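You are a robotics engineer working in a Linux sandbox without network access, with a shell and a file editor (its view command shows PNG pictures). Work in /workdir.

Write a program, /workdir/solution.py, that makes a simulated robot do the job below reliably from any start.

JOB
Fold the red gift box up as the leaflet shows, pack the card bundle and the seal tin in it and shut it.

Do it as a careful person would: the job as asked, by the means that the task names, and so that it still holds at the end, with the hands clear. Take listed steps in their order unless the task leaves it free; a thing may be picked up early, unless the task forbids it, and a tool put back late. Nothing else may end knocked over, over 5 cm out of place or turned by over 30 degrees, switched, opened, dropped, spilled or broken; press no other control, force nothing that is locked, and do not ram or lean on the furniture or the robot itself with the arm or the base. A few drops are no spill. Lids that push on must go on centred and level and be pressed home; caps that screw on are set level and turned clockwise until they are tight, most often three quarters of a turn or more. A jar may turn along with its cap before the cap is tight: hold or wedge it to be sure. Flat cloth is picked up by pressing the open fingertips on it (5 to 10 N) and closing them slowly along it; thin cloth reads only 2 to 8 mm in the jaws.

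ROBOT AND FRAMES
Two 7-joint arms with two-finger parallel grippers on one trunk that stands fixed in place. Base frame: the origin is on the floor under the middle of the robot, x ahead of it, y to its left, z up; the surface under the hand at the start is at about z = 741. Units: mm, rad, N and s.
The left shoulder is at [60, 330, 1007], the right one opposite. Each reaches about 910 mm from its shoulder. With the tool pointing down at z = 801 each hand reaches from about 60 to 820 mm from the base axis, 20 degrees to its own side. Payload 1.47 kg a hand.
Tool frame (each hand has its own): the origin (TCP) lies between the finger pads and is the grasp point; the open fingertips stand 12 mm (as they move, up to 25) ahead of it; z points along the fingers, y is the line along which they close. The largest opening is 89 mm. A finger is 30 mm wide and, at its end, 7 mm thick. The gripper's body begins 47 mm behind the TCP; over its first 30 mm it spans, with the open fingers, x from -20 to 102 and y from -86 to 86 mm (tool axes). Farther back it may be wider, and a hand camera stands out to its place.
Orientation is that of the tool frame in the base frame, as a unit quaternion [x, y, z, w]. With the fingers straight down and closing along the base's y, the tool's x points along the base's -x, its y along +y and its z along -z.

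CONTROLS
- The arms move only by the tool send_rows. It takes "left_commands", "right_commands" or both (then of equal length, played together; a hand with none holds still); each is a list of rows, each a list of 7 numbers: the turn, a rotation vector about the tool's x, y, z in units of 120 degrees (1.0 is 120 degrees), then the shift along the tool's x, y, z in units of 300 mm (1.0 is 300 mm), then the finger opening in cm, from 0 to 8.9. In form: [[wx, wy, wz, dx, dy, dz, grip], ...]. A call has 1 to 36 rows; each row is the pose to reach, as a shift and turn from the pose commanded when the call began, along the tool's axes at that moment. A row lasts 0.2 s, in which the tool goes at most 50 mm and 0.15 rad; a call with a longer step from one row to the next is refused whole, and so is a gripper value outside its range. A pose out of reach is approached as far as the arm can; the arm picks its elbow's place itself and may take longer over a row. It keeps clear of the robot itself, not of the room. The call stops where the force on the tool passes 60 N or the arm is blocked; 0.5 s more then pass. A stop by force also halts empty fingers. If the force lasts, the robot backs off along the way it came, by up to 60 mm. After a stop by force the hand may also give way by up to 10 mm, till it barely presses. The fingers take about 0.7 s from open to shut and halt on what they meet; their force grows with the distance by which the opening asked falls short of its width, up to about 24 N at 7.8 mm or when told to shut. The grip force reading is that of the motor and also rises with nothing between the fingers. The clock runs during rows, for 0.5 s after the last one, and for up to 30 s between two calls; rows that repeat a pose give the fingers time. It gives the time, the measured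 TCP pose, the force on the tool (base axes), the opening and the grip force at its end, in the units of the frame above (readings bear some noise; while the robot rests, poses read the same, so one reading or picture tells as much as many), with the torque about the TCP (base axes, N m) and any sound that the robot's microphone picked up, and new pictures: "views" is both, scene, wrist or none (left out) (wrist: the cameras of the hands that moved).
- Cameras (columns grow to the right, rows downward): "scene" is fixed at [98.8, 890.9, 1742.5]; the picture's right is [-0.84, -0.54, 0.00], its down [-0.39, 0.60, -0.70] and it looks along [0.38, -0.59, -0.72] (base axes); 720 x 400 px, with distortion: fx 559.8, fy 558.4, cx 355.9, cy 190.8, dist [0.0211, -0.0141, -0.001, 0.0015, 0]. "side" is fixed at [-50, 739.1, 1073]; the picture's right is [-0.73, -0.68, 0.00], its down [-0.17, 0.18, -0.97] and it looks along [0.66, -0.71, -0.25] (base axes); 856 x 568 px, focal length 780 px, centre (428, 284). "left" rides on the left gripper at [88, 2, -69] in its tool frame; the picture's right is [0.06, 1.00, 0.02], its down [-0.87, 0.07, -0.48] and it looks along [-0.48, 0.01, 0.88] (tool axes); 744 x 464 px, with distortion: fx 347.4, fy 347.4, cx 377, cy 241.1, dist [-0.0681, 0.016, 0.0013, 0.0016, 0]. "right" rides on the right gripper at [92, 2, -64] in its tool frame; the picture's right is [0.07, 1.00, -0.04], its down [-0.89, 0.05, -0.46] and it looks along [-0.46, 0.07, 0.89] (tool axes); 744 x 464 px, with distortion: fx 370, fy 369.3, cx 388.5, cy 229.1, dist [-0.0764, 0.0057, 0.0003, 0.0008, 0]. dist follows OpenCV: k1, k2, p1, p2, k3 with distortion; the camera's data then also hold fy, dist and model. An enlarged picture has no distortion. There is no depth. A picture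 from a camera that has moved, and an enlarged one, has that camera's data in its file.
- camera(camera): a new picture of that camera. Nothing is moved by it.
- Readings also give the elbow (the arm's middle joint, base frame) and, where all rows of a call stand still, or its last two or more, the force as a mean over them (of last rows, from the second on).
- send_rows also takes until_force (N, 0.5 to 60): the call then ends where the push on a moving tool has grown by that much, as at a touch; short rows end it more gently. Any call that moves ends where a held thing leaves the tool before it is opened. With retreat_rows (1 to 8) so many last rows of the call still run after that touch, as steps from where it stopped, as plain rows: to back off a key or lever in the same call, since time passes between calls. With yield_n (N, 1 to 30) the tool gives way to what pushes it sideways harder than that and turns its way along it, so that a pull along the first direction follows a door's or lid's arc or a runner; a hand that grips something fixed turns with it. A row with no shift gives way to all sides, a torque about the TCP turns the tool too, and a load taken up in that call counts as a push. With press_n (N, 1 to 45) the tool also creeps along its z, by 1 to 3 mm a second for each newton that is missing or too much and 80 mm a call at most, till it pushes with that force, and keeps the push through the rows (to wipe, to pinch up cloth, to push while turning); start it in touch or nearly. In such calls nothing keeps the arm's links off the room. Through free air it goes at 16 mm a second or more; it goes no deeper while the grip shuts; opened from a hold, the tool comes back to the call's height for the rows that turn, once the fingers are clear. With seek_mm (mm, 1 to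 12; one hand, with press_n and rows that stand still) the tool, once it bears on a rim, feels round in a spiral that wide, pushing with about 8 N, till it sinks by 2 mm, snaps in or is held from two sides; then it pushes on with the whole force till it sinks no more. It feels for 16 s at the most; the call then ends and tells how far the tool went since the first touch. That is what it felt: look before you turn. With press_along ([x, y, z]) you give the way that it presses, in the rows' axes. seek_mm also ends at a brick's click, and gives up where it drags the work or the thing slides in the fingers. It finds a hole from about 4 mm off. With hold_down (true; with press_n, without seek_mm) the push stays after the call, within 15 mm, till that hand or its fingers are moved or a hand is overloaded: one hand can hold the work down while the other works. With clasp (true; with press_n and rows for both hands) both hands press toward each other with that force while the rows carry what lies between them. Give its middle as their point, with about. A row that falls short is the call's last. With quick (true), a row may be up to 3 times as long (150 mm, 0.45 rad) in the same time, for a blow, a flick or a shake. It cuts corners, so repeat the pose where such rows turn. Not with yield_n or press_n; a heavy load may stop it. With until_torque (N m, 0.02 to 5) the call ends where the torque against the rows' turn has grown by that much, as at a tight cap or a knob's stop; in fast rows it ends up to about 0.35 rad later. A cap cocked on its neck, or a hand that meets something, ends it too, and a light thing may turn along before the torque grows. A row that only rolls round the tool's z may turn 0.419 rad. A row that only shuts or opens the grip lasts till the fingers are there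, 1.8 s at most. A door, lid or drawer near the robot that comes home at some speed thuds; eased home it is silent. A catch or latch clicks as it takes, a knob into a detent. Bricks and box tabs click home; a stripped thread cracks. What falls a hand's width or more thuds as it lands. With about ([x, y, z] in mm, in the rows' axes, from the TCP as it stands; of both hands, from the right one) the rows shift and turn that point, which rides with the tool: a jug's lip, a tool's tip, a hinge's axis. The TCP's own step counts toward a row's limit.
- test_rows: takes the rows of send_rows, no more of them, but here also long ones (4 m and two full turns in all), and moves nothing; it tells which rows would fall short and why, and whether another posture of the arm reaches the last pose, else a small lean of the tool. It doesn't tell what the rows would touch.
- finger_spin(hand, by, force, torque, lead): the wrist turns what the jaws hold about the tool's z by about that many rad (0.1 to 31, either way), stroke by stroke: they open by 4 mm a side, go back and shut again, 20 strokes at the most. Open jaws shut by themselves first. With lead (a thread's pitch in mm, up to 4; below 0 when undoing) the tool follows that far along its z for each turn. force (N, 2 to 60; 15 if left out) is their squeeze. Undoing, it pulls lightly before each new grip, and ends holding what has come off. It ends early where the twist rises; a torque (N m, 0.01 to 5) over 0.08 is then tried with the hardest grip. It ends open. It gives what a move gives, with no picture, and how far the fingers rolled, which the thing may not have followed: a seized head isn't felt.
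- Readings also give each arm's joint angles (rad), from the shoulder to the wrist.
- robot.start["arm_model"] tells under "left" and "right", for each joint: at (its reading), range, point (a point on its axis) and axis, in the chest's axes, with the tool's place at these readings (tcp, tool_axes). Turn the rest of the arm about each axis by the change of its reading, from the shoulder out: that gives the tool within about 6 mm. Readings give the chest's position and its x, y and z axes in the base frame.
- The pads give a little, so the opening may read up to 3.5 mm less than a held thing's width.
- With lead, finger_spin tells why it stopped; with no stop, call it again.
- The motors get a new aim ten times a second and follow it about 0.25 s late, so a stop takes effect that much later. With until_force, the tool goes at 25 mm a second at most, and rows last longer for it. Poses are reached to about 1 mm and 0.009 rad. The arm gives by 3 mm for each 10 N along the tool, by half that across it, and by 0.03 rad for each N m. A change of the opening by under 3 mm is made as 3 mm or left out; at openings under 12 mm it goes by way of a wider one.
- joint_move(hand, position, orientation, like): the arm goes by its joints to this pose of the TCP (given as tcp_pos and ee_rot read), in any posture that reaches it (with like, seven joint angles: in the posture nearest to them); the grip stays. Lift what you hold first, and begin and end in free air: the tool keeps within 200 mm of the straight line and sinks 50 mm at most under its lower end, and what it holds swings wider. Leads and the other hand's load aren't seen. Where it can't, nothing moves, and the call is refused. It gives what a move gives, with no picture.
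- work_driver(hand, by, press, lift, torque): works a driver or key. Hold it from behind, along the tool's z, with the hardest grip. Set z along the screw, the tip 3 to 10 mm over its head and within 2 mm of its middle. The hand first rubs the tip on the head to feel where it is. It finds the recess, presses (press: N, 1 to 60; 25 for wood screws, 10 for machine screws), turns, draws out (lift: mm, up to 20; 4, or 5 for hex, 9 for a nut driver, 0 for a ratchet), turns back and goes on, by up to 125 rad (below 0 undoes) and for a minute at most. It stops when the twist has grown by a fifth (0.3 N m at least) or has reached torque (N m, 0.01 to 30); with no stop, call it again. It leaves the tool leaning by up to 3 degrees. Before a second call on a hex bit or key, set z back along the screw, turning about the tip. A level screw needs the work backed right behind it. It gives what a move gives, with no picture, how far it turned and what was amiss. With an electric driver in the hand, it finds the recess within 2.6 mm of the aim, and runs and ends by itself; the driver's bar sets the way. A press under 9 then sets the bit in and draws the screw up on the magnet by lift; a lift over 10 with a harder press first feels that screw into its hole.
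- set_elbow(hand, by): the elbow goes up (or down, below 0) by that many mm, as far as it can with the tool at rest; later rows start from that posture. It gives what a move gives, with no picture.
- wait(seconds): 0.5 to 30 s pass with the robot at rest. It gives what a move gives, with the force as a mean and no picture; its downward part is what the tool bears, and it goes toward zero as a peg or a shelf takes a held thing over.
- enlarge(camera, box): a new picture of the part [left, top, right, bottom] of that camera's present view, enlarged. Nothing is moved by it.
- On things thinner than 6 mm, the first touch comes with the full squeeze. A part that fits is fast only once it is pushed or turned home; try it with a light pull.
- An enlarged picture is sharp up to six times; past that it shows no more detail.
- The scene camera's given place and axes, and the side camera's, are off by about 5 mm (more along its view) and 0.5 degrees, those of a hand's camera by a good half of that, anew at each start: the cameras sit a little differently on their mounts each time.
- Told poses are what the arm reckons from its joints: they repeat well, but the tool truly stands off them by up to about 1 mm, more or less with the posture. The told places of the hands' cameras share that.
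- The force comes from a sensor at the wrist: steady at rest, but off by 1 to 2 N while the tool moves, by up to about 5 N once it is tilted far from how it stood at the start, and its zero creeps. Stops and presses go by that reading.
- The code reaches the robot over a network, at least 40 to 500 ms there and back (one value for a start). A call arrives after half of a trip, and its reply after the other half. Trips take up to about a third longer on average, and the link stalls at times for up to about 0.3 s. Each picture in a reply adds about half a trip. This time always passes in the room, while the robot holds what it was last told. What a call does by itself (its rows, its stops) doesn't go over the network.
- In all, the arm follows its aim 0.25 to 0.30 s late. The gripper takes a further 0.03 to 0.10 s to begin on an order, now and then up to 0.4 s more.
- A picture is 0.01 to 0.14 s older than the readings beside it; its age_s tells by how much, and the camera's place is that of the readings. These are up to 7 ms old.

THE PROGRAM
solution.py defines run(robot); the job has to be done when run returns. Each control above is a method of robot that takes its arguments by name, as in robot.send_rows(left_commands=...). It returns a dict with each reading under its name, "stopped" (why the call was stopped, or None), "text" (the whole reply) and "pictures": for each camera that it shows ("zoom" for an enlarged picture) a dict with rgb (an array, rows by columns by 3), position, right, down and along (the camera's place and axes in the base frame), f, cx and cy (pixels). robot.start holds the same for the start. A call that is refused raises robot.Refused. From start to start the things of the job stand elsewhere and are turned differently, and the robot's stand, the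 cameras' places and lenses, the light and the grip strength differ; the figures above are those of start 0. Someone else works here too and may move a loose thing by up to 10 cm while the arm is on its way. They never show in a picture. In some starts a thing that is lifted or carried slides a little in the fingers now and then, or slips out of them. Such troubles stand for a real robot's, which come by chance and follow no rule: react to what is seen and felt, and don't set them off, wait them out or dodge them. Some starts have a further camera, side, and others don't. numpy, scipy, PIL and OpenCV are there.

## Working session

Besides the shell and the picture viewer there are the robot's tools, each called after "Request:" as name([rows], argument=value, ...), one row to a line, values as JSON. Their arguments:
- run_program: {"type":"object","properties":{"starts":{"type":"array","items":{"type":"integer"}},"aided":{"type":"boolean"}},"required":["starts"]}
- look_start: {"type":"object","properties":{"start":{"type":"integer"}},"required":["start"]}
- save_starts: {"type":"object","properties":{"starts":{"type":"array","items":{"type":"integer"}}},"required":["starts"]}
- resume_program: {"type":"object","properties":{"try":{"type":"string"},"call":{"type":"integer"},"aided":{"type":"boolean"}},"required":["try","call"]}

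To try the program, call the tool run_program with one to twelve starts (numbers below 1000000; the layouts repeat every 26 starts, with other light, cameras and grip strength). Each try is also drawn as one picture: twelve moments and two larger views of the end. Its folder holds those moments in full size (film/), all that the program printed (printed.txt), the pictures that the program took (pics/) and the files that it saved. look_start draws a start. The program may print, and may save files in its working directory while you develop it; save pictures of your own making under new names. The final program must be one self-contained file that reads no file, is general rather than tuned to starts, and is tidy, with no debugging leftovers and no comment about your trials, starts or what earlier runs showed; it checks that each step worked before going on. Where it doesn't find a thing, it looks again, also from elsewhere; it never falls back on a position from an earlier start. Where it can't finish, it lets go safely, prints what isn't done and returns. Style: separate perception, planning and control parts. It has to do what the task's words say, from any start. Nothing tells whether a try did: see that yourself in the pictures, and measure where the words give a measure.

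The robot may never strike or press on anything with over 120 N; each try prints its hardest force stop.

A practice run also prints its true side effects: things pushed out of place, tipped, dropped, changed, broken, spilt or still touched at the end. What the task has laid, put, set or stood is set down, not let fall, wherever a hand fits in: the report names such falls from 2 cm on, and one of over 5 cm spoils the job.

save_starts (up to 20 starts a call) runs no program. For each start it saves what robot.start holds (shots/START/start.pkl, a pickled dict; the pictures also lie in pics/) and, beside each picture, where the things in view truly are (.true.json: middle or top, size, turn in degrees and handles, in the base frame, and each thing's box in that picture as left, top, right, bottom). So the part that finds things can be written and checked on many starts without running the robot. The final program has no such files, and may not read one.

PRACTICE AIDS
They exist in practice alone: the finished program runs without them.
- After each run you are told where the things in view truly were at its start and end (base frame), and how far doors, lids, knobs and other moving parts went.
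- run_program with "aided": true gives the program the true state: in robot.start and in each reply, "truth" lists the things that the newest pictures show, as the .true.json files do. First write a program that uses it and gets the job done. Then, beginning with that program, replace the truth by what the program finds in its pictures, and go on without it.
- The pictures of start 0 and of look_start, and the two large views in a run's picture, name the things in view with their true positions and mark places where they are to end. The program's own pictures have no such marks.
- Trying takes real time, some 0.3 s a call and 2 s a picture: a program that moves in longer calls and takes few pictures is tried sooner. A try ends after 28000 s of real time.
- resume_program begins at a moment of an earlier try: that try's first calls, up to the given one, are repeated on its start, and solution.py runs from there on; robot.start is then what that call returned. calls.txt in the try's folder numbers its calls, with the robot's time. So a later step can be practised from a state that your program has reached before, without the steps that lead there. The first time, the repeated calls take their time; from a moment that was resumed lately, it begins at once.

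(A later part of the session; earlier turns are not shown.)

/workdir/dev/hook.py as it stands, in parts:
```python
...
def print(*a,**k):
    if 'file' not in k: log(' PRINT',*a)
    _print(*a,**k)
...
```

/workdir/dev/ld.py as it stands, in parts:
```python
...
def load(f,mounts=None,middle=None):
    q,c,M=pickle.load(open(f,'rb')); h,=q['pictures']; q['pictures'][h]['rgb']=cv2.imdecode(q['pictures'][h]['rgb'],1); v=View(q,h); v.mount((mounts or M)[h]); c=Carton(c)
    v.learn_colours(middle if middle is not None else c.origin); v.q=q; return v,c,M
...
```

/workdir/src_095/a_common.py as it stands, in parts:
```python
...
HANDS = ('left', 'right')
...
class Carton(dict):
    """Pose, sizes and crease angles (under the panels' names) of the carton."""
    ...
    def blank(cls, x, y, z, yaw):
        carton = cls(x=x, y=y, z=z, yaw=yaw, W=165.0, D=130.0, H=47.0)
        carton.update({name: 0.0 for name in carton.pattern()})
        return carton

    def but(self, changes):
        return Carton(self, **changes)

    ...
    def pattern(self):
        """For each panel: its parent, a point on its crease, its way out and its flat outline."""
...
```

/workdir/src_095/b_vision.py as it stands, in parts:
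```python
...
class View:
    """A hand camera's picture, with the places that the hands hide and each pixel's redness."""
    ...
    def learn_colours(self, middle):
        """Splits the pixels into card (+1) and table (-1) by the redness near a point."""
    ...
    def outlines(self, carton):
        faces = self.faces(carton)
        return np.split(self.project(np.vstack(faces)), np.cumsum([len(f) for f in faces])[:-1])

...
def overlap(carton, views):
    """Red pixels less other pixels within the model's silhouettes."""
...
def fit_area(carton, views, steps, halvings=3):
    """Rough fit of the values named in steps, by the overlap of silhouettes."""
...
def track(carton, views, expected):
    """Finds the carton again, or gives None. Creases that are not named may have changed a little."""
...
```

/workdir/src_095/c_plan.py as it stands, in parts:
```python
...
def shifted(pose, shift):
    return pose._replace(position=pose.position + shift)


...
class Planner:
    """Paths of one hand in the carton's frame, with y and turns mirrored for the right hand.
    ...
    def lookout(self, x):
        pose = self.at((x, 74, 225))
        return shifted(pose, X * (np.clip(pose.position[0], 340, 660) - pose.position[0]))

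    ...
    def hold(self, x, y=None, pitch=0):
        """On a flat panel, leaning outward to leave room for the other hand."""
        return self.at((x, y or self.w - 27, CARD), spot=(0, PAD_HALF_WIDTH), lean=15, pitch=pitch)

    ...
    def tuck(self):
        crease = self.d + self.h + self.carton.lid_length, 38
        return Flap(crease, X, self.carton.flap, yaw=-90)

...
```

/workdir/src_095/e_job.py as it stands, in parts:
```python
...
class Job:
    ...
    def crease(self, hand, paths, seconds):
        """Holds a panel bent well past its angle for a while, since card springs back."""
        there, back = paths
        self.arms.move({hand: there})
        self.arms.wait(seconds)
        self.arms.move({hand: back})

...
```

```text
truly, parts that move: red gift box left front ear turns from 90 (shut) to 0 (open) degrees: -0 at the start, -18.7 to 151.2 on the way, 89.6 at the end; red gift box left side turns from 90 (shut) to 0 (open) degrees: 0 at the start, 0 to 142.7 on the way, 89.8 at the end; red gift box right front ear turns from 90 (shut) to 0 (open) degrees: -0 at the start, -16.6 to 152.8 on the way, 89.6 at the end; red gift box wall top turns from 90 (shut) to 0 (open) degrees: -0 at the start, -0 to 97.6 on the way, 94.3 at the end; red gift box front wall turns from 90 (shut) to 0 (open) degrees: -0 at the start, -0 to 92.6 on the way, 89.4 at the end; red gift box inner wall turns from 90 (shut) to 0 (open) degrees: 0 at the start, 0 to 109.3 on the way, 84.7 at the end; red gift box left back ear turns from 90 (shut) to 0 (open) degrees: 0 at the start, -18.7 to 156.5 on the way, 89.4 at the end; red gift box right side turns from 90 (shut) to 0 (open) degrees: 0 at the start, 0 to 141.9 on the way, 89.8 at the end
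The box is folded, packed and shut.

start 1316: the program ran to its end; ended at 683 s after 305 calls; force stops 0; side effects: none; picture: runs/096_start1316/film.png
truly, at the start (base frame, mm): red gift box middle [554.0, -48.0, 737.0], turned -124.0 degrees; card bundle middle [620.0, 242.0, 743.0], turned -165.0 degrees; red gift box inside top [555.0, -49.0, 738.0], turned -124.0 degrees; seal tin middle [477.0, -233.0, 744.0], turned -145.0 degrees; red gift box left front ear middle [535.0, 86.0, 737.0], turned to -0.0 degrees (shut 90.0, open 0.0); red gift box inner wall middle [431.0, 34.0, 737.0], turned to -0.0 degrees (shut 90.0, open 0.0); red gift box right side middle [498.0, -133.0, 737.0], turned to -0.0 degrees (shut 90.0, open 0.0); red gift box right front ear middle [422.0, -82.0, 737.0], turned to -0.0 degrees (shut 90.0, open 0.0); red gift box wall top middle [454.0, 18.0, 737.0], turned to -0.0 degrees (shut 90.0, open 0.0); red gift box front wall middle [477.0, 3.0, 737.0], turned to -0.0 degrees (shut 90.0, open 0.0); red gift box right back ear middle [574.0, -184.0, 737.0], turned to 0.0 degrees (shut 90.0, open 0.0); red gift box left side middle [610.0, 36.0, 737.0], turned to -0.0 degrees (shut 90.0, open 0.0); red gift box back wall middle [630.0, -100.0, 737.0], turned to -0.0 degrees (shut 90.0, open 0.0); red gift box right lid wing middle [655.0, -225.0, 737.0], turned to 0.0 degrees (shut 90.0, open 0.0); red gift box lid middle [703.0, -148.0, 737.0], turned to -0.0 degrees (shut 90.0, open 0.0); stamp cleaner bottle middle [683.0, 451.0, 848.0], turned -52.0 degrees
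truly, at the end (base frame, mm): red gift box middle [455.0, -2.0, 737.0], turned -90.0 degrees; card bundle middle [457.0, 28.0, 746.0], turned 180.0 degrees; red gift box inside top [457.0, -2.0, 738.0], turned -90.0 degrees; seal tin middle [458.0, -37.0, 747.0], turned 140.0 degrees; red gift box left back ear middle [519.0, 46.0, 762.0], turned to 89.4 degrees (shut 90.0, open 0.0); red gift box right back ear middle [518.0, -51.0, 762.0], turned to 89.4 degrees (shut 90.0, open 0.0); red gift box back wall middle [523.0, -3.0, 762.0], turned to 87.4 degrees (shut 90.0, open 0.0); red gift box lid middle [462.0, -2.0, 787.0], turned to 92.6 degrees (shut 90.0, open 0.0); red gift box left lid wing middle [460.0, 70.0, 768.0], turned to 89.8 degrees (shut 90.0, open 0.0); red gift box right lid wing middle [459.0, -74.0, 768.0], turned to 90.2 degrees (shut 90.0, open 0.0); red gift box left side middle [455.0, 74.0, 762.0], turned to 89.6 degrees (shut 90.0, open 0.0); red gift box right side middle [454.0, -79.0, 762.0], turned to 89.6 degrees (shut 90.0, open 0.0); red gift box wall top middle [391.0, -2.0, 787.0], turned to 91.9 degrees (shut 90.0, open 0.0); red gift box lid flap middle [399.0, -2.0, 766.0], turned to 87.1 degrees (shut 90.0, open 0.0); red gift box left front ear middle [392.0, 47.0, 762.0], turned to 89.6 degrees (shut 90.0, open 0.0); red gift box right front ear middle [391.0, -51.0, 762.0], turned to 89.6 degrees (shut 90.0, open 0.0)
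truly, parts that move: red gift box left front ear turns from 90 (shut) to 0 (open) degrees: -0 at the start, -22.5 to 152 on the way, 89.6 at the end; red gift box inner wall turns from 90 (shut) to 0 (open) degrees: -0 at the start, -0.1 to 121 on the way, 87.3 at the end; red gift box right side turns from 90 (shut) to 0 (open) degrees: -0 at the start, -0 to 144.6 on the way, 89.6 at the end; red gift box right front ear turns from 90 (shut) to 0 (open) degrees: -0 at the start, -23.7 to 153.3 on the way, 89.6 at the end; red gift box wall top turns from 90 (shut) to 0 (open) degrees: -0 at the start, -0 to 93.7 on the way, 91.9 at the end; red gift box front wall turns from 90 (shut) to 0 (open) degrees: -0 at the start, -0 to 93.8 on the way, 89.4 at the end; red gift box right back ear turns from 90 (shut) to 0 (open) degrees: 0 at the start, -23.7 to 159.2 on the way, 89.4 at the end; red gift box left side turns from 90 (shut) to 0 (open) degrees: -0 at the start, -0 to 144.2 on the way, 89.6 at the end
The box is folded, packed and shut.

start 1322: the program ran to its end; ended at 532 s after 240 calls; force stops 0; side effects: none; picture: runs/096_start1322/film.png
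truly, at the start (base frame, mm): red gift box middle [546.0, 18.0, 751.0], turned -93.0 degrees; card bundle middle [504.0, 251.0, 758.0], turned 132.0 degrees; red gift box inside top [548.0, 18.0, 753.0], turned -93.0 degrees; seal tin middle [531.0, -247.0, 759.0], turned -87.0 degrees; stamp cleaner bottle middle [529.0, -476.0, 862.0], turned 110.0 degrees; red gift box left front ear middle [457.0, 135.0, 751.0], turned to -0.0 degrees (shut 90.0, open 0.0); red gift box left side middle [552.0, 130.0, 751.0], turned to 0.0 degrees (shut 90.0, open 0.0); red gift box wall top middle [431.0, 24.0, 751.0], turned to -0.0 degrees (shut 90.0, open 0.0); red gift box inner wall middle [405.0, 25.0, 751.0], turned to -0.0 degrees (shut 90.0, open 0.0); red gift box front wall middle [457.0, 23.0, 751.0], turned to -0.0 degrees (shut 90.0, open 0.0); red gift box right back ear middle [630.0, -98.0, 751.0], turned to 0.0 degrees (shut 90.0, open 0.0); red gift box right side middle [541.0, -94.0, 751.0], turned to 0.0 degrees (shut 90.0, open 0.0); red gift box right front ear middle [446.0, -89.0, 751.0], turned to -0.0 degrees (shut 90.0, open 0.0); red gift box right lid wing middle [718.0, -91.0, 751.0], turned to 0.0 degrees (shut 90.0, open 0.0); red gift box left back ear middle [641.0, 126.0, 751.0], turned to 0.0 degrees (shut 90.0, open 0.0); red gift box back wall middle [636.0, 14.0, 751.0], turned to -0.0 degrees (shut 90.0, open 0.0)
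truly, at the end (base frame, mm): red gift box middle [393.0, -3.0, 751.0], turned -90.0 degrees; card bundle middle [504.0, 251.0, 758.0], turned 132.0 degrees; red gift box inside top [395.0, -3.0, 753.0], turned -90.0 degrees; seal tin middle [531.0, -247.0, 759.0], turned -87.0 degrees; red gift box left lid wing middle [566.0, 81.0, 783.0], turned to 90.2 degrees (shut 90.0, open 0.0); red gift box right lid wing middle [566.0, -88.0, 783.0], turned to 89.1 degrees (shut 90.0, open 0.0); red gift box lid flap middle [645.0, -3.0, 777.0], turned to 0.7 degrees (shut 90.0, open 0.0); red gift box lid middle [566.0, -3.0, 766.0], turned to -0.0 degrees (shut 90.0, open 0.0); red gift box left back ear middle [456.0, 61.0, 774.0], turned to 90.1 degrees (shut 90.0, open 0.0); red gift box right back ear middle [456.0, -67.0, 774.0], turned to 90.7 degrees (shut 90.0, open 0.0); red gift box back wall middle [482.0, -3.0, 754.0], turned to 8.0 degrees (shut 90.0, open 0.0); red gift box left side middle [393.0, 87.0, 774.0], turned to 89.7 degrees (shut 90.0, open 0.0); red gift box right side middle [393.0, -92.0, 774.0], turned to 89.7 degrees (shut 90.0, open 0.0); leaflet middle [971.0, 19.0, 882.0], turned -101.0 degrees; red gift box wall top middle [329.0, -3.0, 797.0], turned to 92.4 degrees (shut 90.0, open 0.0); red gift box left front ear middle [330.0, 55.0, 774.0], turned to 89.6 degrees (shut 90.0, open 0.0)
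truly, parts that move: red gift box left front ear turns from 90 (shut) to 0 (open) degrees: -0 at the start, -24 to 153.1 on the way, 89.6 at the end; red gift box left side turns from 90 (shut) to 0 (open) degrees: 0 at the start, 0 to 144.5 on the way, 89.7 at the end; red gift box wall top turns from 90 (shut) to 0 (open) degrees: -0 at the start, -0 to 96.9 on the way, 92.4 at the end; red gift box inner wall turns from 90 (shut) to 0 (open) degrees: -0 at the start, -0.1 to 108.7 on the way, 86.7 at the end; red gift box front wall turns from 90 (shut) to 0 (open) degrees: -0 at the start, -0 to 92.5 on the way, 89.4 at the end; red gift box right back ear turns from 90 (shut) to 0 (open) degrees: 0 at the start, -21.4 to 159.2 on the way, 90.7 at the end; red gift box right side turns from 90 (shut) to 0 (open) degrees: 0 at the start, 0 to 143.6 on the way, 89.7 at the end; red gift box right front ear turns from 90 (shut) to 0 (open) degrees: -0 at the start, -21.4 to 154.7 on the way, 89.6 at the end
The lid flap: the box has moved
The lid flap: the box has moved
The lid flap: the box has moved
The lid flap: the box has moved
The lid flap: the box has moved
Stopped, as the lid flap does not succeed. Not done: the lid flap, the back wall, packing the card bundle, packing the seal tin, shutting the lid.

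start 1304: the program ran to its end; ended at 651 s after 294 calls; force stops 0; side effects: none; picture: runs/096_start1304/film.png
truly, at the start (base frame, mm): red gift box middle [460.0, -79.0, 738.0], turned -94.0 degrees; card bundle middle [427.0, 248.0, 745.0], turned -49.0 degrees; red gift box inside top [462.0, -79.0, 740.0], turned -94.0 degrees; seal tin middle [384.0, -285.0, 745.0], turned -55.0 degrees; red gift box left side middle [467.0, 33.0, 738.0], turned to -0.0 degrees (shut 90.0, open 0.0); red gift box left front ear middle [373.0, 39.0, 738.0], turned to -0.0 degrees (shut 90.0, open 0.0); red gift box left back ear middle [557.0, 27.0, 738.0], turned to 0.0 degrees (shut 90.0, open 0.0); red gift box front wall middle [370.0, -73.0, 738.0], turned to -0.0 degrees (shut 90.0, open 0.0); red gift box right front ear middle [358.0, -185.0, 738.0], turned to -0.0 degrees (shut 90.0, open 0.0); red gift box right side middle [453.0, -192.0, 738.0], turned to -0.0 degrees (shut 90.0, open 0.0); red gift box wall top middle [342.0, -72.0, 738.0], turned to -0.0 degrees (shut 90.0, open 0.0); red gift box left lid wing middle [645.0, 10.0, 738.0], turned to 0.0 degrees (shut 90.0, open 0.0); red gift box inner wall middle [316.0, -70.0, 738.0], turned to 0.0 degrees (shut 90.0, open 0.0); red gift box back wall middle [550.0, -85.0, 738.0], turned to -0.0 degrees (shut 90.0, open 0.0); red gift box right back ear middle [542.0, -197.0, 738.0], turned to 0.0 degrees (shut 90.0, open 0.0); red gift box lid middle [635.0, -91.0, 738.0], turned to -0.0 degrees (shut 90.0, open 0.0)
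truly, at the end (base frame, mm): red gift box middle [433.0, -2.0, 738.0], turned -90.0 degrees; card bundle middle [439.0, 40.0, 748.0], turned 0.0 degrees; red gift box inside top [435.0, -2.0, 740.0], turned -90.0 degrees; seal tin middle [437.0, -38.0, 748.0], turned -131.0 degrees; red gift box left back ear middle [497.0, 59.0, 762.0], turned to 89.4 degrees (shut 90.0, open 0.0); red gift box right back ear middle [496.0, -64.0, 762.0], turned to 89.4 degrees (shut 90.0, open 0.0); red gift box back wall middle [501.0, -2.0, 762.0], turned to 87.4 degrees (shut 90.0, open 0.0); red gift box lid middle [441.0, -2.0, 785.0], turned to 93.5 degrees (shut 90.0, open 0.0); red gift box left lid wing middle [439.0, 82.0, 767.0], turned to 90.3 degrees (shut 90.0, open 0.0); red gift box right lid wing middle [437.0, -86.0, 767.0], turned to 88.8 degrees (shut 90.0, open 0.0); red gift box left side middle [434.0, 87.0, 762.0], turned to 89.8 degrees (shut 90.0, open 0.0); red gift box right side middle [433.0, -90.0, 762.0], turned to 89.8 degrees (shut 90.0, open 0.0); red gift box wall top middle [370.0, -1.0, 786.0], turned to 94.7 degrees (shut 90.0, open 0.0); red gift box left front ear middle [371.0, 56.0, 762.0], turned to 89.6 degrees (shut 90.0, open 0.0); red gift box right front ear middle [370.0, -58.0, 762.0], turned to 89.6 degrees (shut 90.0, open 0.0); red gift box lid flap middle [378.0, -1.0, 764.0], turned to 86.1 degrees (shut 90.0, open 0.0)
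truly, parts that move: red gift box left side turns from 90 (shut) to 0 (open) degrees: -0 at the start, -0 to 144.8 on the way, 89.8 at the end; red gift box left front ear turns from 90 (shut) to 0 (open) degrees: -0 at the start, -24.5 to 154.6 on the way, 89.6 at the end; red gift box left back ear turns from 90 (shut) to 0 (open) degrees: 0 at the start, -24.5 to 158.8 on the way, 89.4 at the end; red gift box front wall turns from 90 (shut) to 0 (open) degrees: -0 at the start, -0 to 91.8 on the way, 89.4 at the end; red gift box right front ear turns from 90 (shut) to 0 (open) degrees: -0 at the start, -26.8 to 154.3 on the way, 89.6 at the end; red gift box right side turns from 90 (shut) to 0 (open) degrees: -0 at the start, -0 to 145.6 on the way, 89.8 at the end; red gift box wall top turns from 90 (shut) to 0 (open) degrees: -0 at the start, -0 to 98.3 on the way, 94.7 at the end; red gift box left lid wing turns from 90 (shut) to 0 (open) degrees: 0 at the start, 0 to 156.2 on the way, 90.3 at the end
The box is folded, packed and shut.

start 1309: the program ran to its end; ended at 646 s after 296 calls; force stops 0; side effects: none; picture: runs/096_start1309/film.png
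truly, at the start (base frame, mm): red gift box middle [446.0, 96.0, 746.0], turned -92.0 degrees; card bundle middle [398.0, 282.0, 752.0], turned -15.0 degrees; red gift box inside top [448.0, 96.0, 747.0], turned -92.0 degrees; seal tin middle [447.0, -181.0, 753.0], turned -108.0 degrees; red gift box right side middle [443.0, -15.0, 746.0], turned to -0.0 degrees (shut 90.0, open 0.0); red gift box right back ear middle [529.0, -18.0, 746.0], turned to 0.0 degrees (shut 90.0, open 0.0); red gift box right front ear middle [353.0, -13.0, 746.0], turned to -0.0 degrees (shut 90.0, open 0.0); red gift box right lid wing middle [615.0, -9.0, 746.0], turned to 0.0 degrees (shut 90.0, open 0.0); red gift box back wall middle [533.0, 94.0, 746.0], turned to -0.0 degrees (shut 90.0, open 0.0); red gift box front wall middle [359.0, 98.0, 746.0], turned to -0.0 degrees (shut 90.0, open 0.0); red gift box wall top middle [331.0, 99.0, 746.0], turned to -0.0 degrees (shut 90.0, open 0.0); red gift box inner wall middle [304.0, 100.0, 746.0], turned to 0.0 degrees (shut 90.0, open 0.0); red gift box left side middle [449.0, 207.0, 746.0], turned to -0.0 degrees (shut 90.0, open 0.0); red gift box lid middle [615.0, 91.0, 746.0], turned to -0.0 degrees (shut 90.0, open 0.0); red gift box left front ear middle [359.0, 210.0, 746.0], turned to -0.0 degrees (shut 90.0, open 0.0); red gift box left back ear middle [536.0, 205.0, 746.0], turned to 0.0 degrees (shut 90.0, open 0.0)
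truly, at the end (base frame, mm): red gift box middle [434.0, 20.0, 746.0], turned -90.0 degrees; card bundle middle [439.0, 59.0, 755.0], turned -1.0 degrees; red gift box inside top [436.0, 20.0, 747.0], turned -90.0 degrees; seal tin middle [440.0, -17.0, 756.0], turned 176.0 degrees; red gift box left back ear middle [494.0, 79.0, 770.0], turned to 89.4 degrees (shut 90.0, open 0.0); red gift box right back ear middle [493.0, -40.0, 770.0], turned to 89.4 degrees (shut 90.0, open 0.0); red gift box back wall middle [498.0, 19.0, 770.0], turned to 87.5 degrees (shut 90.0, open 0.0); red gift box lid middle [441.0, 20.0, 794.0], turned to 93.5 degrees (shut 90.0, open 0.0); red gift box left lid wing middle [439.0, 102.0, 775.0], turned to 88.8 degrees (shut 90.0, open 0.0); red gift box right lid wing middle [438.0, -63.0, 775.0], turned to 90.0 degrees (shut 90.0, open 0.0); red gift box left side middle [435.0, 106.0, 770.0], turned to 90.0 degrees (shut 90.0, open 0.0); red gift box right side middle [434.0, -67.0, 770.0], turned to 90.0 degrees (shut 90.0, open 0.0); red gift box wall top middle [375.0, 20.0, 794.0], turned to 94.0 degrees (shut 90.0, open 0.0); red gift box left front ear middle [376.0, 76.0, 770.0], turned to 89.6 degrees (shut 90.0, open 0.0); red gift box lid flap middle [383.0, 20.0, 773.0], turned to 86.2 degrees (shut 90.0, open 0.0); red gift box right front ear middle [375.0, -36.0, 770.0], turned to 89.6 degrees (shut 90.0, open 0.0)
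truly, parts that move: red gift box right side turns from 90 (shut) to 0 (open) degrees: -0 at the start, -0 to 146.5 on the way, 90 at the end; red gift box right back ear turns from 90 (shut) to 0 (open) degrees: 0 at the start, -27.9 to 159.9 on the way, 89.4 at the end; red gift box right front ear turns from 90 (shut) to 0 (open) degrees: -0 at the start, -27.9 to 155 on the way, 89.6 at the end; red gift box right lid wing turns from 90 (shut) to 0 (open) degrees: 0 at the start, 0 to 156.1 on the way, 90 at the end; red gift box back wall turns from 90 (shut) to 0 (open) degrees: -0 at the start, -0.5 to 90.7 on the way, 87.5 at the end; red gift box front wall turns from 90 (shut) to 0 (open) degrees: -0 at the start, -0 to 90.9 on the way, 89.4 at the end; red gift box wall top turns from 90 (shut) to 0 (open) degrees: -0 at the start, -0 to 98.2 on the way, 94 at the end; red gift box inner wall turns from 90 (shut) to 0 (open) degrees: 0 at the start, 0 to 108.3 on the way, 85.1 at the end
The box is folded, packed and shut.

start 1310: the program ran to its end; ended at 642 s after 297 calls; force stops 0; side effects: none; picture: runs/096_start1310/film.png
truly, at the start (base frame, mm): red gift box middle [508.0, -7.0, 733.0], turned -108.0 degrees; card bundle middle [453.0, 230.0, 740.0], turned 31.0 degrees; red gift box inside top [510.0, -8.0, 734.0], turned -108.0 degrees; seal tin middle [542.0, -244.0, 740.0], turned -104.0 degrees; red gift box right back ear middle [561.0, -130.0, 733.0], turned to 0.0 degrees (shut 90.0, open 0.0); red gift box right side middle [477.0, -102.0, 733.0], turned to -0.0 degrees (shut 90.0, open 0.0); red gift box left front ear middle [455.0, 115.0, 733.0], turned to -0.0 degrees (shut 90.0, open 0.0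); red gift box right lid wing middle [647.0, -147.0, 733.0], turned to 0.0 degrees (shut 90.0, open 0.0); red gift box left side middle [539.0, 87.0, 733.0], turned to -0.0 degrees (shut 90.0, open 0.0); red gift box right front ear middle [392.0, -74.0, 733.0], turned to -0.0 degrees (shut 90.0, open 0.0); red gift box wall top middle [397.0, 29.0, 733.0], turned to -0.0 degrees (shut 90.0, open 0.0); red gift box inner wall middle [372.0, 38.0, 733.0], turned to 0.0 degrees (shut 90.0, open 0.0); red gift box front wall middle [423.0, 21.0, 733.0], turned to -0.0 degrees (shut 90.0, open 0.0); red gift box back wall middle [593.0, -35.0, 733.0], turned to -0.0 degrees (shut 90.0, open 0.0); red gift box left back ear middle [623.0, 59.0, 733.0], turned to 0.0 degrees (shut 90.0, open 0.0); red gift box lid middle [672.0, -62.0, 733.0], turned to -0.0 degrees (shut 90.0, open 0.0)
truly, at the end (base frame, mm): red gift box middle [432.0, 0.0, 733.0], turned -91.0 degrees; card bundle middle [438.0, 27.0, 743.0], turned -1.0 degrees; red gift box inside top [434.0, 0.0, 734.0], turned -91.0 degrees; seal tin middle [436.0, -35.0, 743.0], turned -180.0 degrees; red gift box left back ear middle [495.0, 48.0, 757.0], turned to 89.4 degrees (shut 90.0, open 0.0); red gift box right back ear middle [493.0, -50.0, 757.0], turned to 89.9 degrees (shut 90.0, open 0.0); red gift box back wall middle [498.0, -1.0, 757.0], turned to 87.4 degrees (shut 90.0, open 0.0); red gift box lid middle [439.0, 0.0, 780.0], turned to 93.2 degrees (shut 90.0, open 0.0); red gift box left lid wing middle [437.0, 71.0, 762.0], turned to 89.4 degrees (shut 90.0, open 0.0); red gift box right lid wing middle [436.0, -72.0, 762.0], turned to 89.4 degrees (shut 90.0, open 0.0); red gift box left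 side middle [433.0, 76.0, 757.0], turned to 89.3 degrees (shut 90.0, open 0.0); red gift box right side middle [431.0, -76.0, 757.0], turned to 89.3 degrees (shut 90.0, open 0.0); red gift box wall top middle [370.0, 0.0, 781.0], turned to 89.9 degrees (shut 90.0, open 0.0); red gift box left front ear middle [371.0, 49.0, 757.0], turned to 89.5 degrees (shut 90.0, open 0.0); red gift box lid flap middle [378.0, 0.0, 760.0], turned to 86.4 degrees (shut 90.0, open 0.0); red gift box right front ear middle [370.0, -48.0, 757.0], turned to 89.5 degrees (shut 90.0, open 0.0)
truly, parts that move: red gift box right back ear turns from 90 (shut) to 0 (open) degrees: 0 at the start, -23.8 to 159.5 on the way, 89.9 at the end; red gift box right side turns from 90 (shut) to 0 (open) degrees: -0 at the start, -0 to 144.6 on the way, 89.3 at the end; red gift box left front ear turns from 90 (shut) to 0 (open) degrees: -0 at the start, -23.3 to 153.3 on the way, 89.5 at the end; red gift box right lid wing turns from 90 (shut) to 0 (open) degrees: 0 at the start, 0 to 153.8 on the way, 89.4 at the end; red gift box left side turns from 90 (shut) to 0 (open) degrees: -0 at the start, -0 to 144.4 on the way, 89.3 at the end; red gift box right front ear turns from 90 (shut) to 0 (open) degrees: -0 at the start, -23.8 to 154.5 on the way, 89.5 at the end; red gift box wall top turns from 90 (shut) to 0 (open) degrees: -0 at the start, -0 to 91.4 on the way, 89.9 at the end; red gift box inner wall turns from 90 (shut) to 0 (open) degrees: 0 at the start, -0.1 to 121.6 on the way, 89.3 at the end
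The box is folded, packed and shut.

start 1312: the program ran to its end; ended at 767 s after 316 calls; force stops 1, the hardest at 60 N; side effects: none; picture: runs/096_start1312/film.png
truly, at the start (base frame, mm): red gift box middle [495.0, -60.0, 740.0], turned -73.0 degrees; card bundle middle [505.0, 219.0, 747.0], turned 116.0 degrees; red gift box inside top [496.0, -59.0, 742.0], turned -73.0 degrees; seal tin middle [523.0, -220.0, 747.0], turned -116.0 degrees; red gift box left side middle [467.0, 33.0, 740.0], turned to -0.0 degrees (shut 90.0, open 0.0); red gift box left back ear middle [547.0, 57.0, 740.0], turned to 0.0 degrees (shut 90.0, open 0.0); red gift box left front ear middle [385.0, 8.0, 740.0], turned to -0.0 degrees (shut 90.0, open 0.0); red gift box right front ear middle [441.0, -177.0, 740.0], turned to -0.0 degrees (shut 90.0, open 0.0); red gift box left lid wing middle [629.0, 71.0, 740.0], turned to 0.0 degrees (shut 90.0, open 0.0); red gift box wall top middle [389.0, -91.0, 740.0], turned to 0.0 degrees (shut 90.0, open 0.0); red gift box inner wall middle [365.0, -99.0, 740.0], turned to 0.0 degrees (shut 90.0, open 0.0); red gift box right side middle [523.0, -153.0, 740.0], turned to -0.0 degrees (shut 90.0, open 0.0); red gift box front wall middle [414.0, -84.0, 740.0], turned to -0.0 degrees (shut 90.0, open 0.0); red gift box back wall middle [576.0, -36.0, 740.0], turned to -0.0 degrees (shut 90.0, open 0.0); red gift box right back ear middle [603.0, -128.0, 740.0], turned to 0.0 degrees (shut 90.0, open 0.0); red gift box lid middle [652.0, -13.0, 740.0], turned to -0.0 degrees (shut 90.0, open 0.0)
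truly, at the end (base frame, mm): red gift box middle [432.0, 0.0, 740.0], turned -90.0 degrees; card bundle middle [436.0, 28.0, 750.0], turned -180.0 degrees; red gift box inside top [433.0, 0.0, 742.0], turned -90.0 degrees; seal tin middle [437.0, -34.0, 750.0], turned 169.0 degrees; red gift box right back ear middle [490.0, -50.0, 763.0], turned to 89.3 degrees (shut 90.0, open 0.0); red gift box left back ear middle [491.0, 49.0, 763.0], turned to 89.3 degrees (shut 90.0, open 0.0); red gift box back wall middle [495.0, 0.0, 763.0], turned to 87.2 degrees (shut 90.0, open 0.0); red gift box lid middle [439.0, 0.0, 784.0], turned to 93.3 degrees (shut 90.0, open 0.0); red gift box right lid wing middle [436.0, -70.0, 768.0], turned to 89.8 degrees (shut 90.0, open 0.0); red gift box left lid wing middle [437.0, 70.0, 768.0], turned to 89.6 degrees (shut 90.0, open 0.0); red gift box right side middle [431.0, -75.0, 763.0], turned to 89.6 degrees (shut 90.0, open 0.0); red gift box left side middle [432.0, 75.0, 763.0], turned to 89.5 degrees (shut 90.0, open 0.0); red gift box wall top middle [373.0, 0.0, 785.0], turned to 93.0 degrees (shut 90.0, open 0.0); red gift box right front ear middle [373.0, -48.0, 763.0], turned to 89.5 degrees (shut 90.0, open 0.0); red gift box lid flap middle [381.0, 0.0, 766.0], turned to 86.2 degrees (shut 90.0, open 0.0); red gift box left front ear middle [373.0, 48.0, 763.0], turned to 89.5 degrees (shut 90.0, open 0.0)
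truly, parts that move: red gift box left side turns from 90 (shut) to 0 (open) degrees: -0 at the start, -0 to 144.3 on the way, 89.5 at the end; red gift box left back ear turns from 90 (shut) to 0 (open) degrees: 0 at the start, -23.3 to 158.4 on the way, 89.3 at the end; red gift box left front ear turns from 90 (shut) to 0 (open) degrees: -0 at the start, -23.3 to 153.1 on the way, 89.5 at the end; red gift box right front ear turns from 90 (shut) to 0 (open) degrees: -0 at the start, -23.6 to 156.6 on the way, 89.5 at the end; red gift box left lid wing turns from 90 (shut) to 0 (open) degrees: 0 at the start, 0 to 155.1 on the way, 89.6 at the end; red gift box wall top turns from 90 (shut) to 0 (open) degrees: 0 at the start, 0 to 94.3 on the way, 93 at the end; red gift box inner wall turns from 90 (shut) to 0 (open) degrees: 0 at the start, 0 to 116 on the way, 86.1 at the end; red gift box right side turns from 90 (shut) to 0 (open) degrees: -0 at the start, -0 to 144.4 on the way, 89.6 at the end
Shutting the lid: the lid is caught
The box is folded, packed and shut.

start 1317: the program ran to its end; ended at 700 s after 294 calls; force stops 0; side effects: none; picture: runs/096_start1317/film.png
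truly, at the start (base frame, mm): red gift box middle [469.0, 48.0, 751.0], turned -73.0 degrees; card bundle middle [458.0, 280.0, 757.0], turned 55.0 degrees; red gift box inside top [471.0, 48.0, 752.0], turned -73.0 degrees; seal tin middle [481.0, -204.0, 758.0], turned -100.0 degrees; red gift box left side middle [439.0, 144.0, 751.0], turned to -0.0 degrees (shut 90.0, open 0.0); red gift box left front ear middle [354.0, 117.0, 751.0], turned to -0.0 degrees (shut 90.0, open 0.0); red gift box right front ear middle [413.0, -75.0, 751.0], turned to -0.0 degrees (shut 90.0, open 0.0); red gift box left back ear middle [526.0, 170.0, 751.0], turned to 0.0 degrees (shut 90.0, open 0.0); red gift box inner wall middle [326.0, 3.0, 751.0], turned to -0.0 degrees (shut 90.0, open 0.0); red gift box wall top middle [353.0, 12.0, 751.0], turned to -0.0 degrees (shut 90.0, open 0.0); red gift box front wall middle [381.0, 21.0, 751.0], turned to -0.0 degrees (shut 90.0, open 0.0); red gift box right side middle [499.0, -49.0, 751.0], turned to -0.0 degrees (shut 90.0, open 0.0); red gift box left lid wing middle [615.0, 186.0, 751.0], turned to 0.0 degrees (shut 90.0, open 0.0); red gift box back wall middle [556.0, 75.0, 751.0], turned to -0.0 degrees (shut 90.0, open 0.0); red gift box right back ear middle [586.0, -22.0, 751.0], turned to 0.0 degrees (shut 90.0, open 0.0); red gift box lid middle [639.0, 100.0, 751.0], turned to -0.0 degrees (shut 90.0, open 0.0)
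truly, at the end (base frame, mm): red gift box middle [433.0, 4.0, 751.0], turned -90.0 degrees; card bundle middle [440.0, 30.0, 760.0], turned 0.0 degrees; red gift box inside top [435.0, 4.0, 752.0], turned -90.0 degrees; seal tin middle [437.0, -32.0, 761.0], turned -174.0 degrees; red gift box left back ear middle [495.0, 49.0, 776.0], turned to 90.2 degrees (shut 90.0, open 0.0); red gift box right back ear middle [495.0, -42.0, 776.0], turned to 90.2 degrees (shut 90.0, open 0.0); red gift box back wall middle [500.0, 3.0, 777.0], turned to 87.6 degrees (shut 90.0, open 0.0); red gift box lid middle [440.0, 4.0, 803.0], turned to 92.3 degrees (shut 90.0, open 0.0); red gift box left lid wing middle [438.0, 74.0, 783.0], turned to 90.6 degrees (shut 90.0, open 0.0); red gift box right lid wing middle [437.0, -66.0, 783.0], turned to 90.0 degrees (shut 90.0, open 0.0); red gift box left side middle [434.0, 78.0, 777.0], turned to 90.9 degrees (shut 90.0, open 0.0); red gift box right side middle [433.0, -70.0, 777.0], turned to 90.8 degrees (shut 90.0, open 0.0); red gift box wall top middle [371.0, 4.0, 802.0], turned to 93.5 degrees (shut 90.0, open 0.0); red gift box lid flap middle [379.0, 4.0, 781.0], turned to 87.4 degrees (shut 90.0, open 0.0); red gift box right front ear middle [371.0, -43.0, 776.0], turned to 89.6 degrees (shut 90.0, open 0.0); red gift box left front ear middle [371.0, 51.0, 776.0], turned to 89.6 degrees (shut 90.0, open 0.0)
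truly, parts that move: red gift box left side turns from 90 (shut) to 0 (open) degrees: -0 at the start, -0 to 146.6 on the way, 90.9 at the end; red gift box left front ear turns from 90 (shut) to 0 (open) degrees: -0 at the start, -27.9 to 160.9 on the way, 89.6 at the end; red gift box right front ear turns from 90 (shut) to 0 (open) degrees: -0 at the start, -27.9 to 162 on the way, 89.6 at the end; red gift box left back ear turns from 90 (shut) to 0 (open) degrees: 0 at the start, -27.9 to 159.5 on the way, 90.2 at the end; red gift box inner wall turns from 90 (shut) to 0 (open) degrees: -0 at the start, -0.1 to 108.9 on the way, 85.7 at the end; red gift box wall top turns from 90 (shut) to 0 (open) degrees: -0 at the start, -0 to 97.4 on the way, 93.5 at the end; red gift box front wall turns from 90 (shut) to 0 (open) degrees: -0 at the start, -0 to 90.5 on the way, 89.5 at the end; red gift box right side turns from 90 (shut) to 0 (open) degrees: -0 at the start, -0 to 146.5 on the way, 90.8 at the end
The box is folded, packed and shut.

start 1323: the program ran to its end; ended at 843 s after 313 calls; force stops 0; side effects: none; picture: runs/096_start1323/film.png
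truly, at the start (base frame, mm): red gift box middle [455.0, -50.0, 733.0], turned -112.0 degrees; card bundle middle [511.0, 226.0, 740.0], turned -118.0 degrees; red gift box inside top [456.0, -50.0, 735.0], turned -112.0 degrees; seal tin middle [408.0, -236.0, 741.0], turned -102.0 degrees; red gift box right side middle [412.0, -157.0, 733.0], turned to -0.0 degrees (shut 90.0, open 0.0); red gift box left front ear middle [411.0, 92.0, 733.0], turned to -0.0 degrees (shut 90.0, open 0.0); red gift box right back ear middle [497.0, -191.0, 733.0], turned to 0.0 degrees (shut 90.0, open 0.0); red gift box right front ear middle [325.0, -123.0, 733.0], turned to -0.0 degrees (shut 90.0, open 0.0); red gift box left side middle [498.0, 58.0, 733.0], turned to -0.0 degrees (shut 90.0, open 0.0); stamp cleaner bottle middle [627.0, 385.0, 844.0], turned -129.0 degrees; red gift box right lid wing middle [584.0, -214.0, 733.0], turned to 0.0 degrees (shut 90.0, open 0.0); red gift box back wall middle [540.0, -83.0, 733.0], turned to -0.0 degrees (shut 90.0, open 0.0); red gift box wall top middle [342.0, -5.0, 733.0], turned to -0.0 degrees (shut 90.0, open 0.0); red gift box front wall middle [370.0, -16.0, 733.0], turned to -0.0 degrees (shut 90.0, open 0.0); red gift box inner wall middle [315.0, 6.0, 733.0], turned to -0.0 degrees (shut 90.0, open 0.0); red gift box left back ear middle [582.0, 24.0, 733.0], turned to 0.0 degrees (shut 90.0, open 0.0)
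truly, at the end (base frame, mm): red gift box middle [430.0, -9.0, 733.0], turned -90.0 degrees; card bundle middle [437.0, 32.0, 743.0], turned -180.0 degrees; red gift box inside top [432.0, -9.0, 735.0], turned -90.0 degrees; seal tin middle [436.0, -44.0, 744.0], turned -177.0 degrees; red gift box right back ear middle [492.0, -68.0, 759.0], turned to 90.4 degrees (shut 90.0, open 0.0); red gift box left back ear middle [491.0, 51.0, 759.0], turned to 90.0 degrees (shut 90.0, open 0.0); red gift box back wall middle [496.0, -9.0, 759.0], turned to 87.7 degrees (shut 90.0, open 0.0); red gift box lid middle [437.0, -9.0, 785.0], turned to 93.0 degrees (shut 90.0, open 0.0); red gift box right lid wing middle [435.0, -94.0, 765.0], turned to 90.9 degrees (shut 90.0, open 0.0); red gift box left lid wing middle [434.0, 76.0, 765.0], turned to 88.7 degrees (shut 90.0, open 0.0); red gift box right side middle [431.0, -98.0, 760.0], turned to 91.4 degrees (shut 90.0, open 0.0); red gift box left side middle [430.0, 80.0, 760.0], turned to 90.6 degrees (shut 90.0, open 0.0); red gift box wall top middle [368.0, -10.0, 785.0], turned to 94.0 degrees (shut 90.0, open 0.0); red gift box right front ear middle [369.0, -67.0, 759.0], turned to 89.6 degrees (shut 90.0, open 0.0); red gift box lid flap middle [377.0, -10.0, 762.0], turned to 86.7 degrees (shut 90.0, open 0.0); red gift box left front ear middle [368.0, 48.0, 759.0], turned to 89.6 degrees (shut 90.0, open 0.0)
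truly, parts that move: red gift box right side turns from 90 (shut) to 0 (open) degrees: -0 at the start, -0 to 146.6 on the way, 91.4 at the end; red gift box left front ear turns from 90 (shut) to 0 (open) degrees: -0 at the start, -27.9 to 160 on the way, 89.6 at the end; red gift box right back ear turns from 90 (shut) to 0 (open) degrees: 0 at the start, -27.9 to 163.2 on the way, 90.4 at the end; red gift box right front ear turns from 90 (shut) to 0 (open) degrees: -0 at the start, -27.9 to 162.6 on the way, 89.6 at the end; red gift box left side turns from 90 (shut) to 0 (open) degrees: -0 at the start, -0 to 146.4 on the way, 90.6 at the end; red gift box right lid wing turns from 90 (shut) to 0 (open) degrees: 0 at the start, 0 to 155.7 on the way, 90.9 at the end; red gift box back wall turns from 90 (shut) to 0 (open) degrees: -0 at the start, -0.8 to 90.7 on the way, 87.7 at the end; red gift box wall top turns from 90 (shut) to 0 (open) degrees: -0 at the start, -0 to 98.4 on the way, 94 at the end
Shutting the lid: the lid is caught
The box is folded, packed and shut.

start 1302: the program ran to its end; ended at 649 s after 296 calls; force stops 0; side effects: none; picture: runs/096_start1302/film.png
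truly, at the start (base frame, mm): red gift box middle [489.0, -80.0, 733.0], turned -44.0 degrees; card bundle middle [466.0, 249.0, 740.0], turned -122.0 degrees; red gift box inside top [491.0, -78.0, 735.0], turned -44.0 degrees; seal tin middle [559.0, -235.0, 741.0], turned -93.0 degrees; red gift box right front ear middle [501.0, -215.0, 733.0], turned to -0.0 degrees (shut 90.0, open 0.0); red gift box inner wall middle [394.0, -176.0, 733.0], turned to 0.0 degrees (shut 90.0, open 0.0); red gift box wall top middle [412.0, -158.0, 733.0], turned to -0.0 degrees (shut 90.0, open 0.0); red gift box front wall middle [430.0, -140.0, 733.0], turned to -0.0 degrees (shut 90.0, open 0.0); red gift box right side middle [563.0, -152.0, 733.0], turned to 0.0 degrees (shut 90.0, open 0.0); red gift box left back ear middle [475.0, 53.0, 733.0], turned to 0.0 degrees (shut 90.0, open 0.0); red gift box left lid wing middle [541.0, 105.0, 733.0], turned to 0.0 degrees (shut 90.0, open 0.0); red gift box left side middle [416.0, -7.0, 733.0], turned to 0.0 degrees (shut 90.0, open 0.0); red gift box left front ear middle [353.0, -70.0, 733.0], turned to -0.0 degrees (shut 90.0, open 0.0); red gift box right back ear middle [622.0, -92.0, 733.0], turned to 0.0 degrees (shut 90.0, open 0.0); red gift box back wall middle [549.0, -19.0, 733.0], turned to -0.0 degrees (shut 90.0, open 0.0); red gift box lid middle [605.0, 38.0, 733.0], turned to -0.0 degrees (shut 90.0, open 0.0)
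truly, at the end (base frame, mm): red gift box middle [435.0, 1.0, 733.0], turned -90.0 degrees; card bundle middle [440.0, 36.0, 743.0], turned -180.0 degrees; red gift box inside top [437.0, 1.0, 735.0], turned -90.0 degrees; seal tin middle [440.0, -35.0, 744.0], turned -168.0 degrees; red gift box left back ear middle [495.0, 57.0, 755.0], turned to 89.3 degrees (shut 90.0, open 0.0); red gift box right back ear middle [495.0, -56.0, 755.0], turned to 89.3 degrees (shut 90.0, open 0.0); red gift box back wall middle [499.0, 1.0, 755.0], turned to 87.2 degrees (shut 90.0, open 0.0); red gift box lid middle [442.0, 1.0, 776.0], turned to 93.9 degrees (shut 90.0, open 0.0); red gift box left lid wing middle [440.0, 78.0, 760.0], turned to 89.5 degrees (shut 90.0, open 0.0); red gift box right lid wing middle [440.0, -76.0, 760.0], turned to 89.4 degrees (shut 90.0, open 0.0); red gift box right side middle [435.0, -81.0, 755.0], turned to 89.8 degrees (shut 90.0, open 0.0); red gift box left side middle [435.0, 82.0, 755.0], turned to 89.8 degrees (shut 90.0, open 0.0); red gift box wall top middle [375.0, 1.0, 777.0], turned to 94.7 degrees (shut 90.0, open 0.0); red gift box left front ear middle [375.0, 53.0, 755.0], turned to 89.6 degrees (shut 90.0, open 0.0); red gift box right front ear middle [375.0, -52.0, 755.0], turned to 89.6 degrees (shut 90.0, open 0.0); red gift box lid flap middle [383.0, 1.0, 757.0], turned to 85.6 degrees (shut 90.0, open 0.0)
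truly, parts that move: red gift box right front ear turns from 90 (shut) to 0 (open) degrees: -0 at the start, -22.9 to 154.7 on the way, 89.6 at the end; red gift box inner wall turns from 90 (shut) to 0 (open) degrees: 0 at the start, -0.1 to 108.4 on the way, 84.4 at the end; red gift box wall top turns from 90 (shut) to 0 (open) degrees: -0 at the start, -0 to 97.2 on the way, 94.7 at the end; red gift box front wall turns from 90 (shut) to 0 (open) degrees: -0 at the start, -0 to 93 on the way, 89.4 at the end; red gift box right side turns from 90 (shut) to 0 (open) degrees: 0 at the start, 0 to 144.1 on the way, 89.8 at the end; red gift box left back ear turns from 90 (shut) to 0 (open) degrees: 0 at the start, -22.6 to 159 on the way, 89.3 at the end; red gift box left lid wing turns from 90 (shut) to 0 (open) degrees: 0 at the start, 0 to 155.5 on the way, 89.5 at the end; red gift box left side turns from 90 (shut) to 0 (open) degrees: 0 at the start, 0 to 144 on the way, 89.8 at the end
The box is folded, packed and shut.
```

```bash
cd /workdir; ls runs/096_start1322; tail -32 runs/096_start1322/calls.txt | cut -c1-110; ls runs/096_start1322/pics | grep png | tail -20 | tr '\n' ' '; python - <<'E'
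import cv2,glob,numpy as np
fs=sorted(glob.glob('/workdir/runs/096_start1322/pics/*.png'))[-3:]
print(fs)
ims=[cv2.imread(f) for f in fs]
cv2.imwrite('/tmp/m.png',np.vstack([np.hstack(ims[:2]),np.hstack([ims[2],ims[2]*0])]))
E
```

```text
calls.txt
film
film.png
pics
printed.txt
solution.py
209 490.5 s camera
210 491.0 s camera
211 493.8 s send_rows
212 496.3 s send_rows
213 496.6 s camera
214 499.5 s send_rows
215 499.8 s camera
216 500.2 s camera
217 501.9 s send_rows
218 504.1 s send_rows
219 504.4 s camera
220 507.3 s send_rows
221 507.6 s camera
222 508.1 s camera
223 509.8 s send_rows
224 512.0 s send_rows
225 512.3 s camera
226 515.2 s send_rows
227 515.5 s camera
228 516.0 s camera
229 517.7 s send_rows
230 520.0 s send_rows
231 520.3 s camera
232 523.4 s send_rows
233 523.7 s camera
234 524.1 s camera
235 525.9 s send_rows
236 528.1 s send_rows
237 528.4 s camera
238 531.3 s send_rows
239 531.6 s camera
240 532.0 s camera
230_left.png 232_right.png 237_right.png 251_left.png 252_right.png 256_right.png 258_left.png 259_right.png 262_right.png 264_left.png 265_right.png 268_right.png 270_left.png 271_right.png 275_right.png 277_left.png 278_right.png 281_right.png 283_left.png 284_right.png ['/workdir/runs/096_start1322/pics/281_right.png', '/workdir/runs/096_start1322/pics/283_left.png', '/workdir/runs/096_start1322/pics/284_right.png']
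```

View /tmp/m.png

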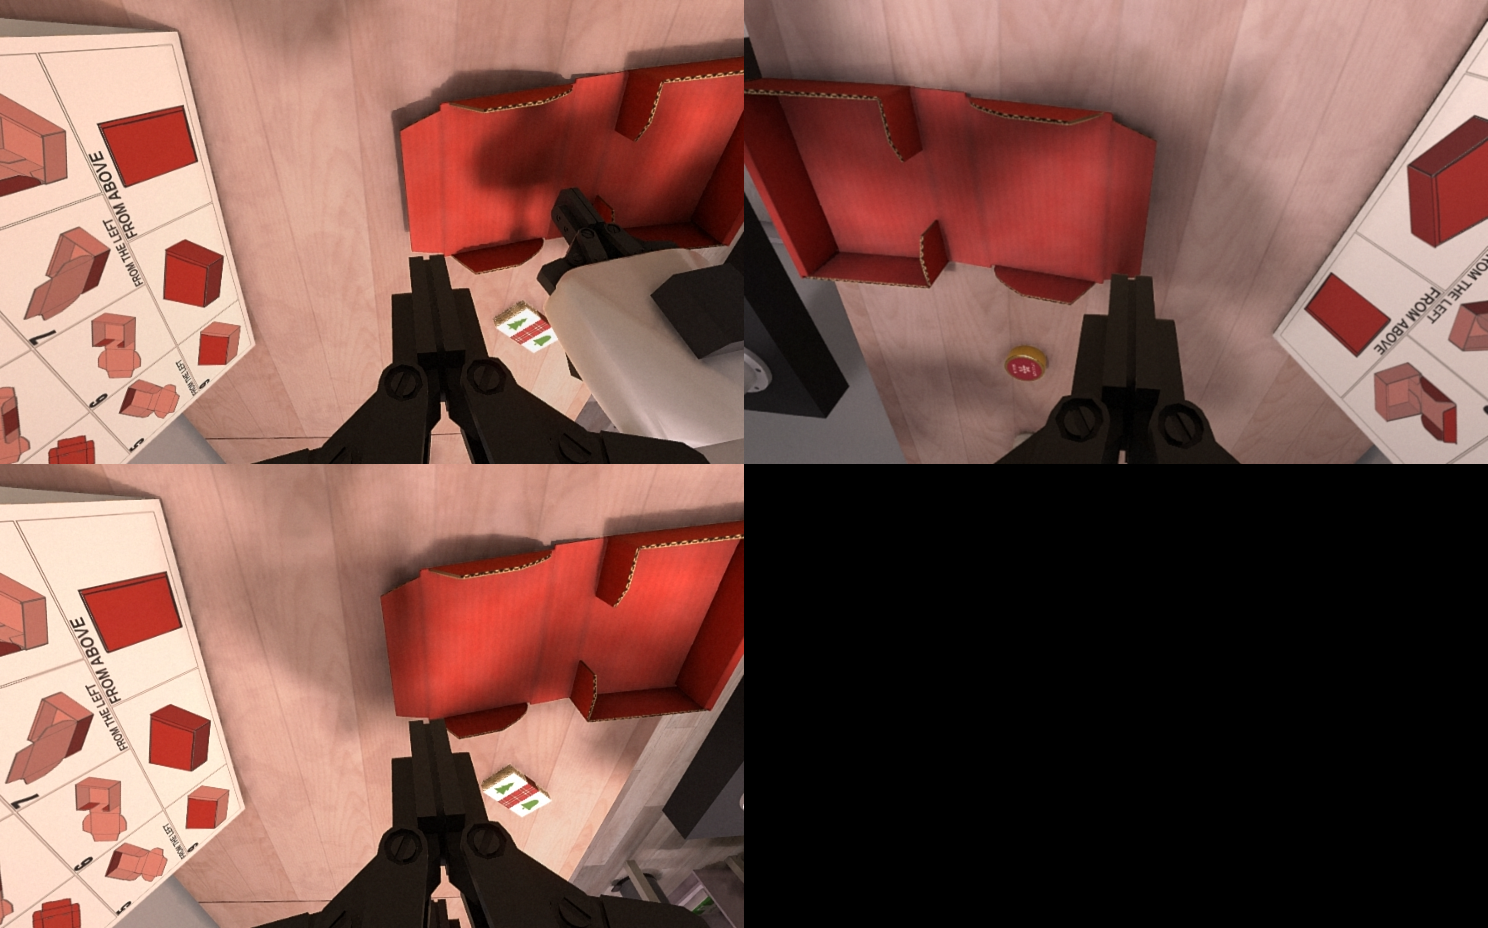

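```bash
cd /workdir && cat > /tmp/c1322.py <<'E'
import sys,glob,pickle,json
exec(''.join(open(f).read() for f in sorted(glob.glob('/workdir/src/*.py'))))
np.set_printoptions(precision=1,suppress=True)
c=Carton.blank(393,-3,749.5,0).but({'W':178,'D':133,'H':46,'left side':90,'right side':90,'left front ear':90,'right front ear':90,'left back ear':90,'right back ear':90,'front wall':90,'wall top':90,'inner wall':90,'back wall':8,'left lid wing':90,'right lid wing':89})
def mk(name,hand,poses):
    d=json.load(open(f'/workdir/runs/096_start1322/pics/{name}_{hand}.json')); d['rgb']=cv2.imread(f'/workdir/runs/096_start1322/pics/{name}_{hand}.png')[...,::-1].copy()
    r={'pictures':{hand:d}}
    for h,p in poses.items():
        r[h+'_tcp_pos']=p.position; r[h+'_ee_rot']=Rotation.from_matrix(p.axes).as_quat(); r[h+'_width']=0
    v=View(r,hand); v.learn_colours(c.origin); return v
P={h:Planner(c,h) for h in HANDS}
look={h:P[h].lookout(250) for h in HANDS}
vs=[mk(283,'left',look),mk(284,'right',look)]
t=track(c,vs,{'lid flap':0})
print('track',t.origin,t.yaw,{k:round(t[k]) for k in c.pattern()})
v=mk(281,'right',{'left':shifted(P['left'].hold(P['right'].tuck().crease[0]-93,5,-8),Z*70),'right':P['right'].lookout(270)})
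for k in (c,t):
    s=fit_area(k,[v],dict(x=16,y=16,yaw=6),2); print(s.origin-k.origin,s.yaw-k.yaw,overlap(k,[v]),overlap(s,[v]))
if __name__=='__main__':
  out=[]
  for w in [v]+vs[1:]:
    print(w.table,w.contrast)
    im=cv2.cvtColor(np.uint8(w.red*100+128),cv2.COLOR_GRAY2BGR)
    for o in w.outlines(t): cv2.polylines(im,[np.int32(o)],True,(0,160,0))
    if w is v:
        for o in w.outlines(s): cv2.polylines(im,[np.int32(o)],True,(0,0,255))
    out.append(im)
  cv2.imwrite('/tmp/m.png',np.hstack(out))
E
python /tmp/c1322.py
```

```text
track [392.   -0.7 749.5] 0.0011202588880695743 {'bottom': 0, 'front wall': 87, 'wall top': 90, 'inner wall': 90, 'back wall': 8, 'lid': 0, 'lid flap': 1, 'left side': 90, 'left lid wing': 90, 'left front ear': 90, 'left back ear': 90, 'right side': 88, 'right lid wing': 87, 'right front ear': 90, 'right back ear': 90}
[-152.   56.    0.] 82.5 -31721.607962648934 2416.2915086949943
[-140.   64.    0.] 75.0 -30733.088060548147 2215.695192891988
0.9840482 0.27415723
0.31278932 0.34813356
```

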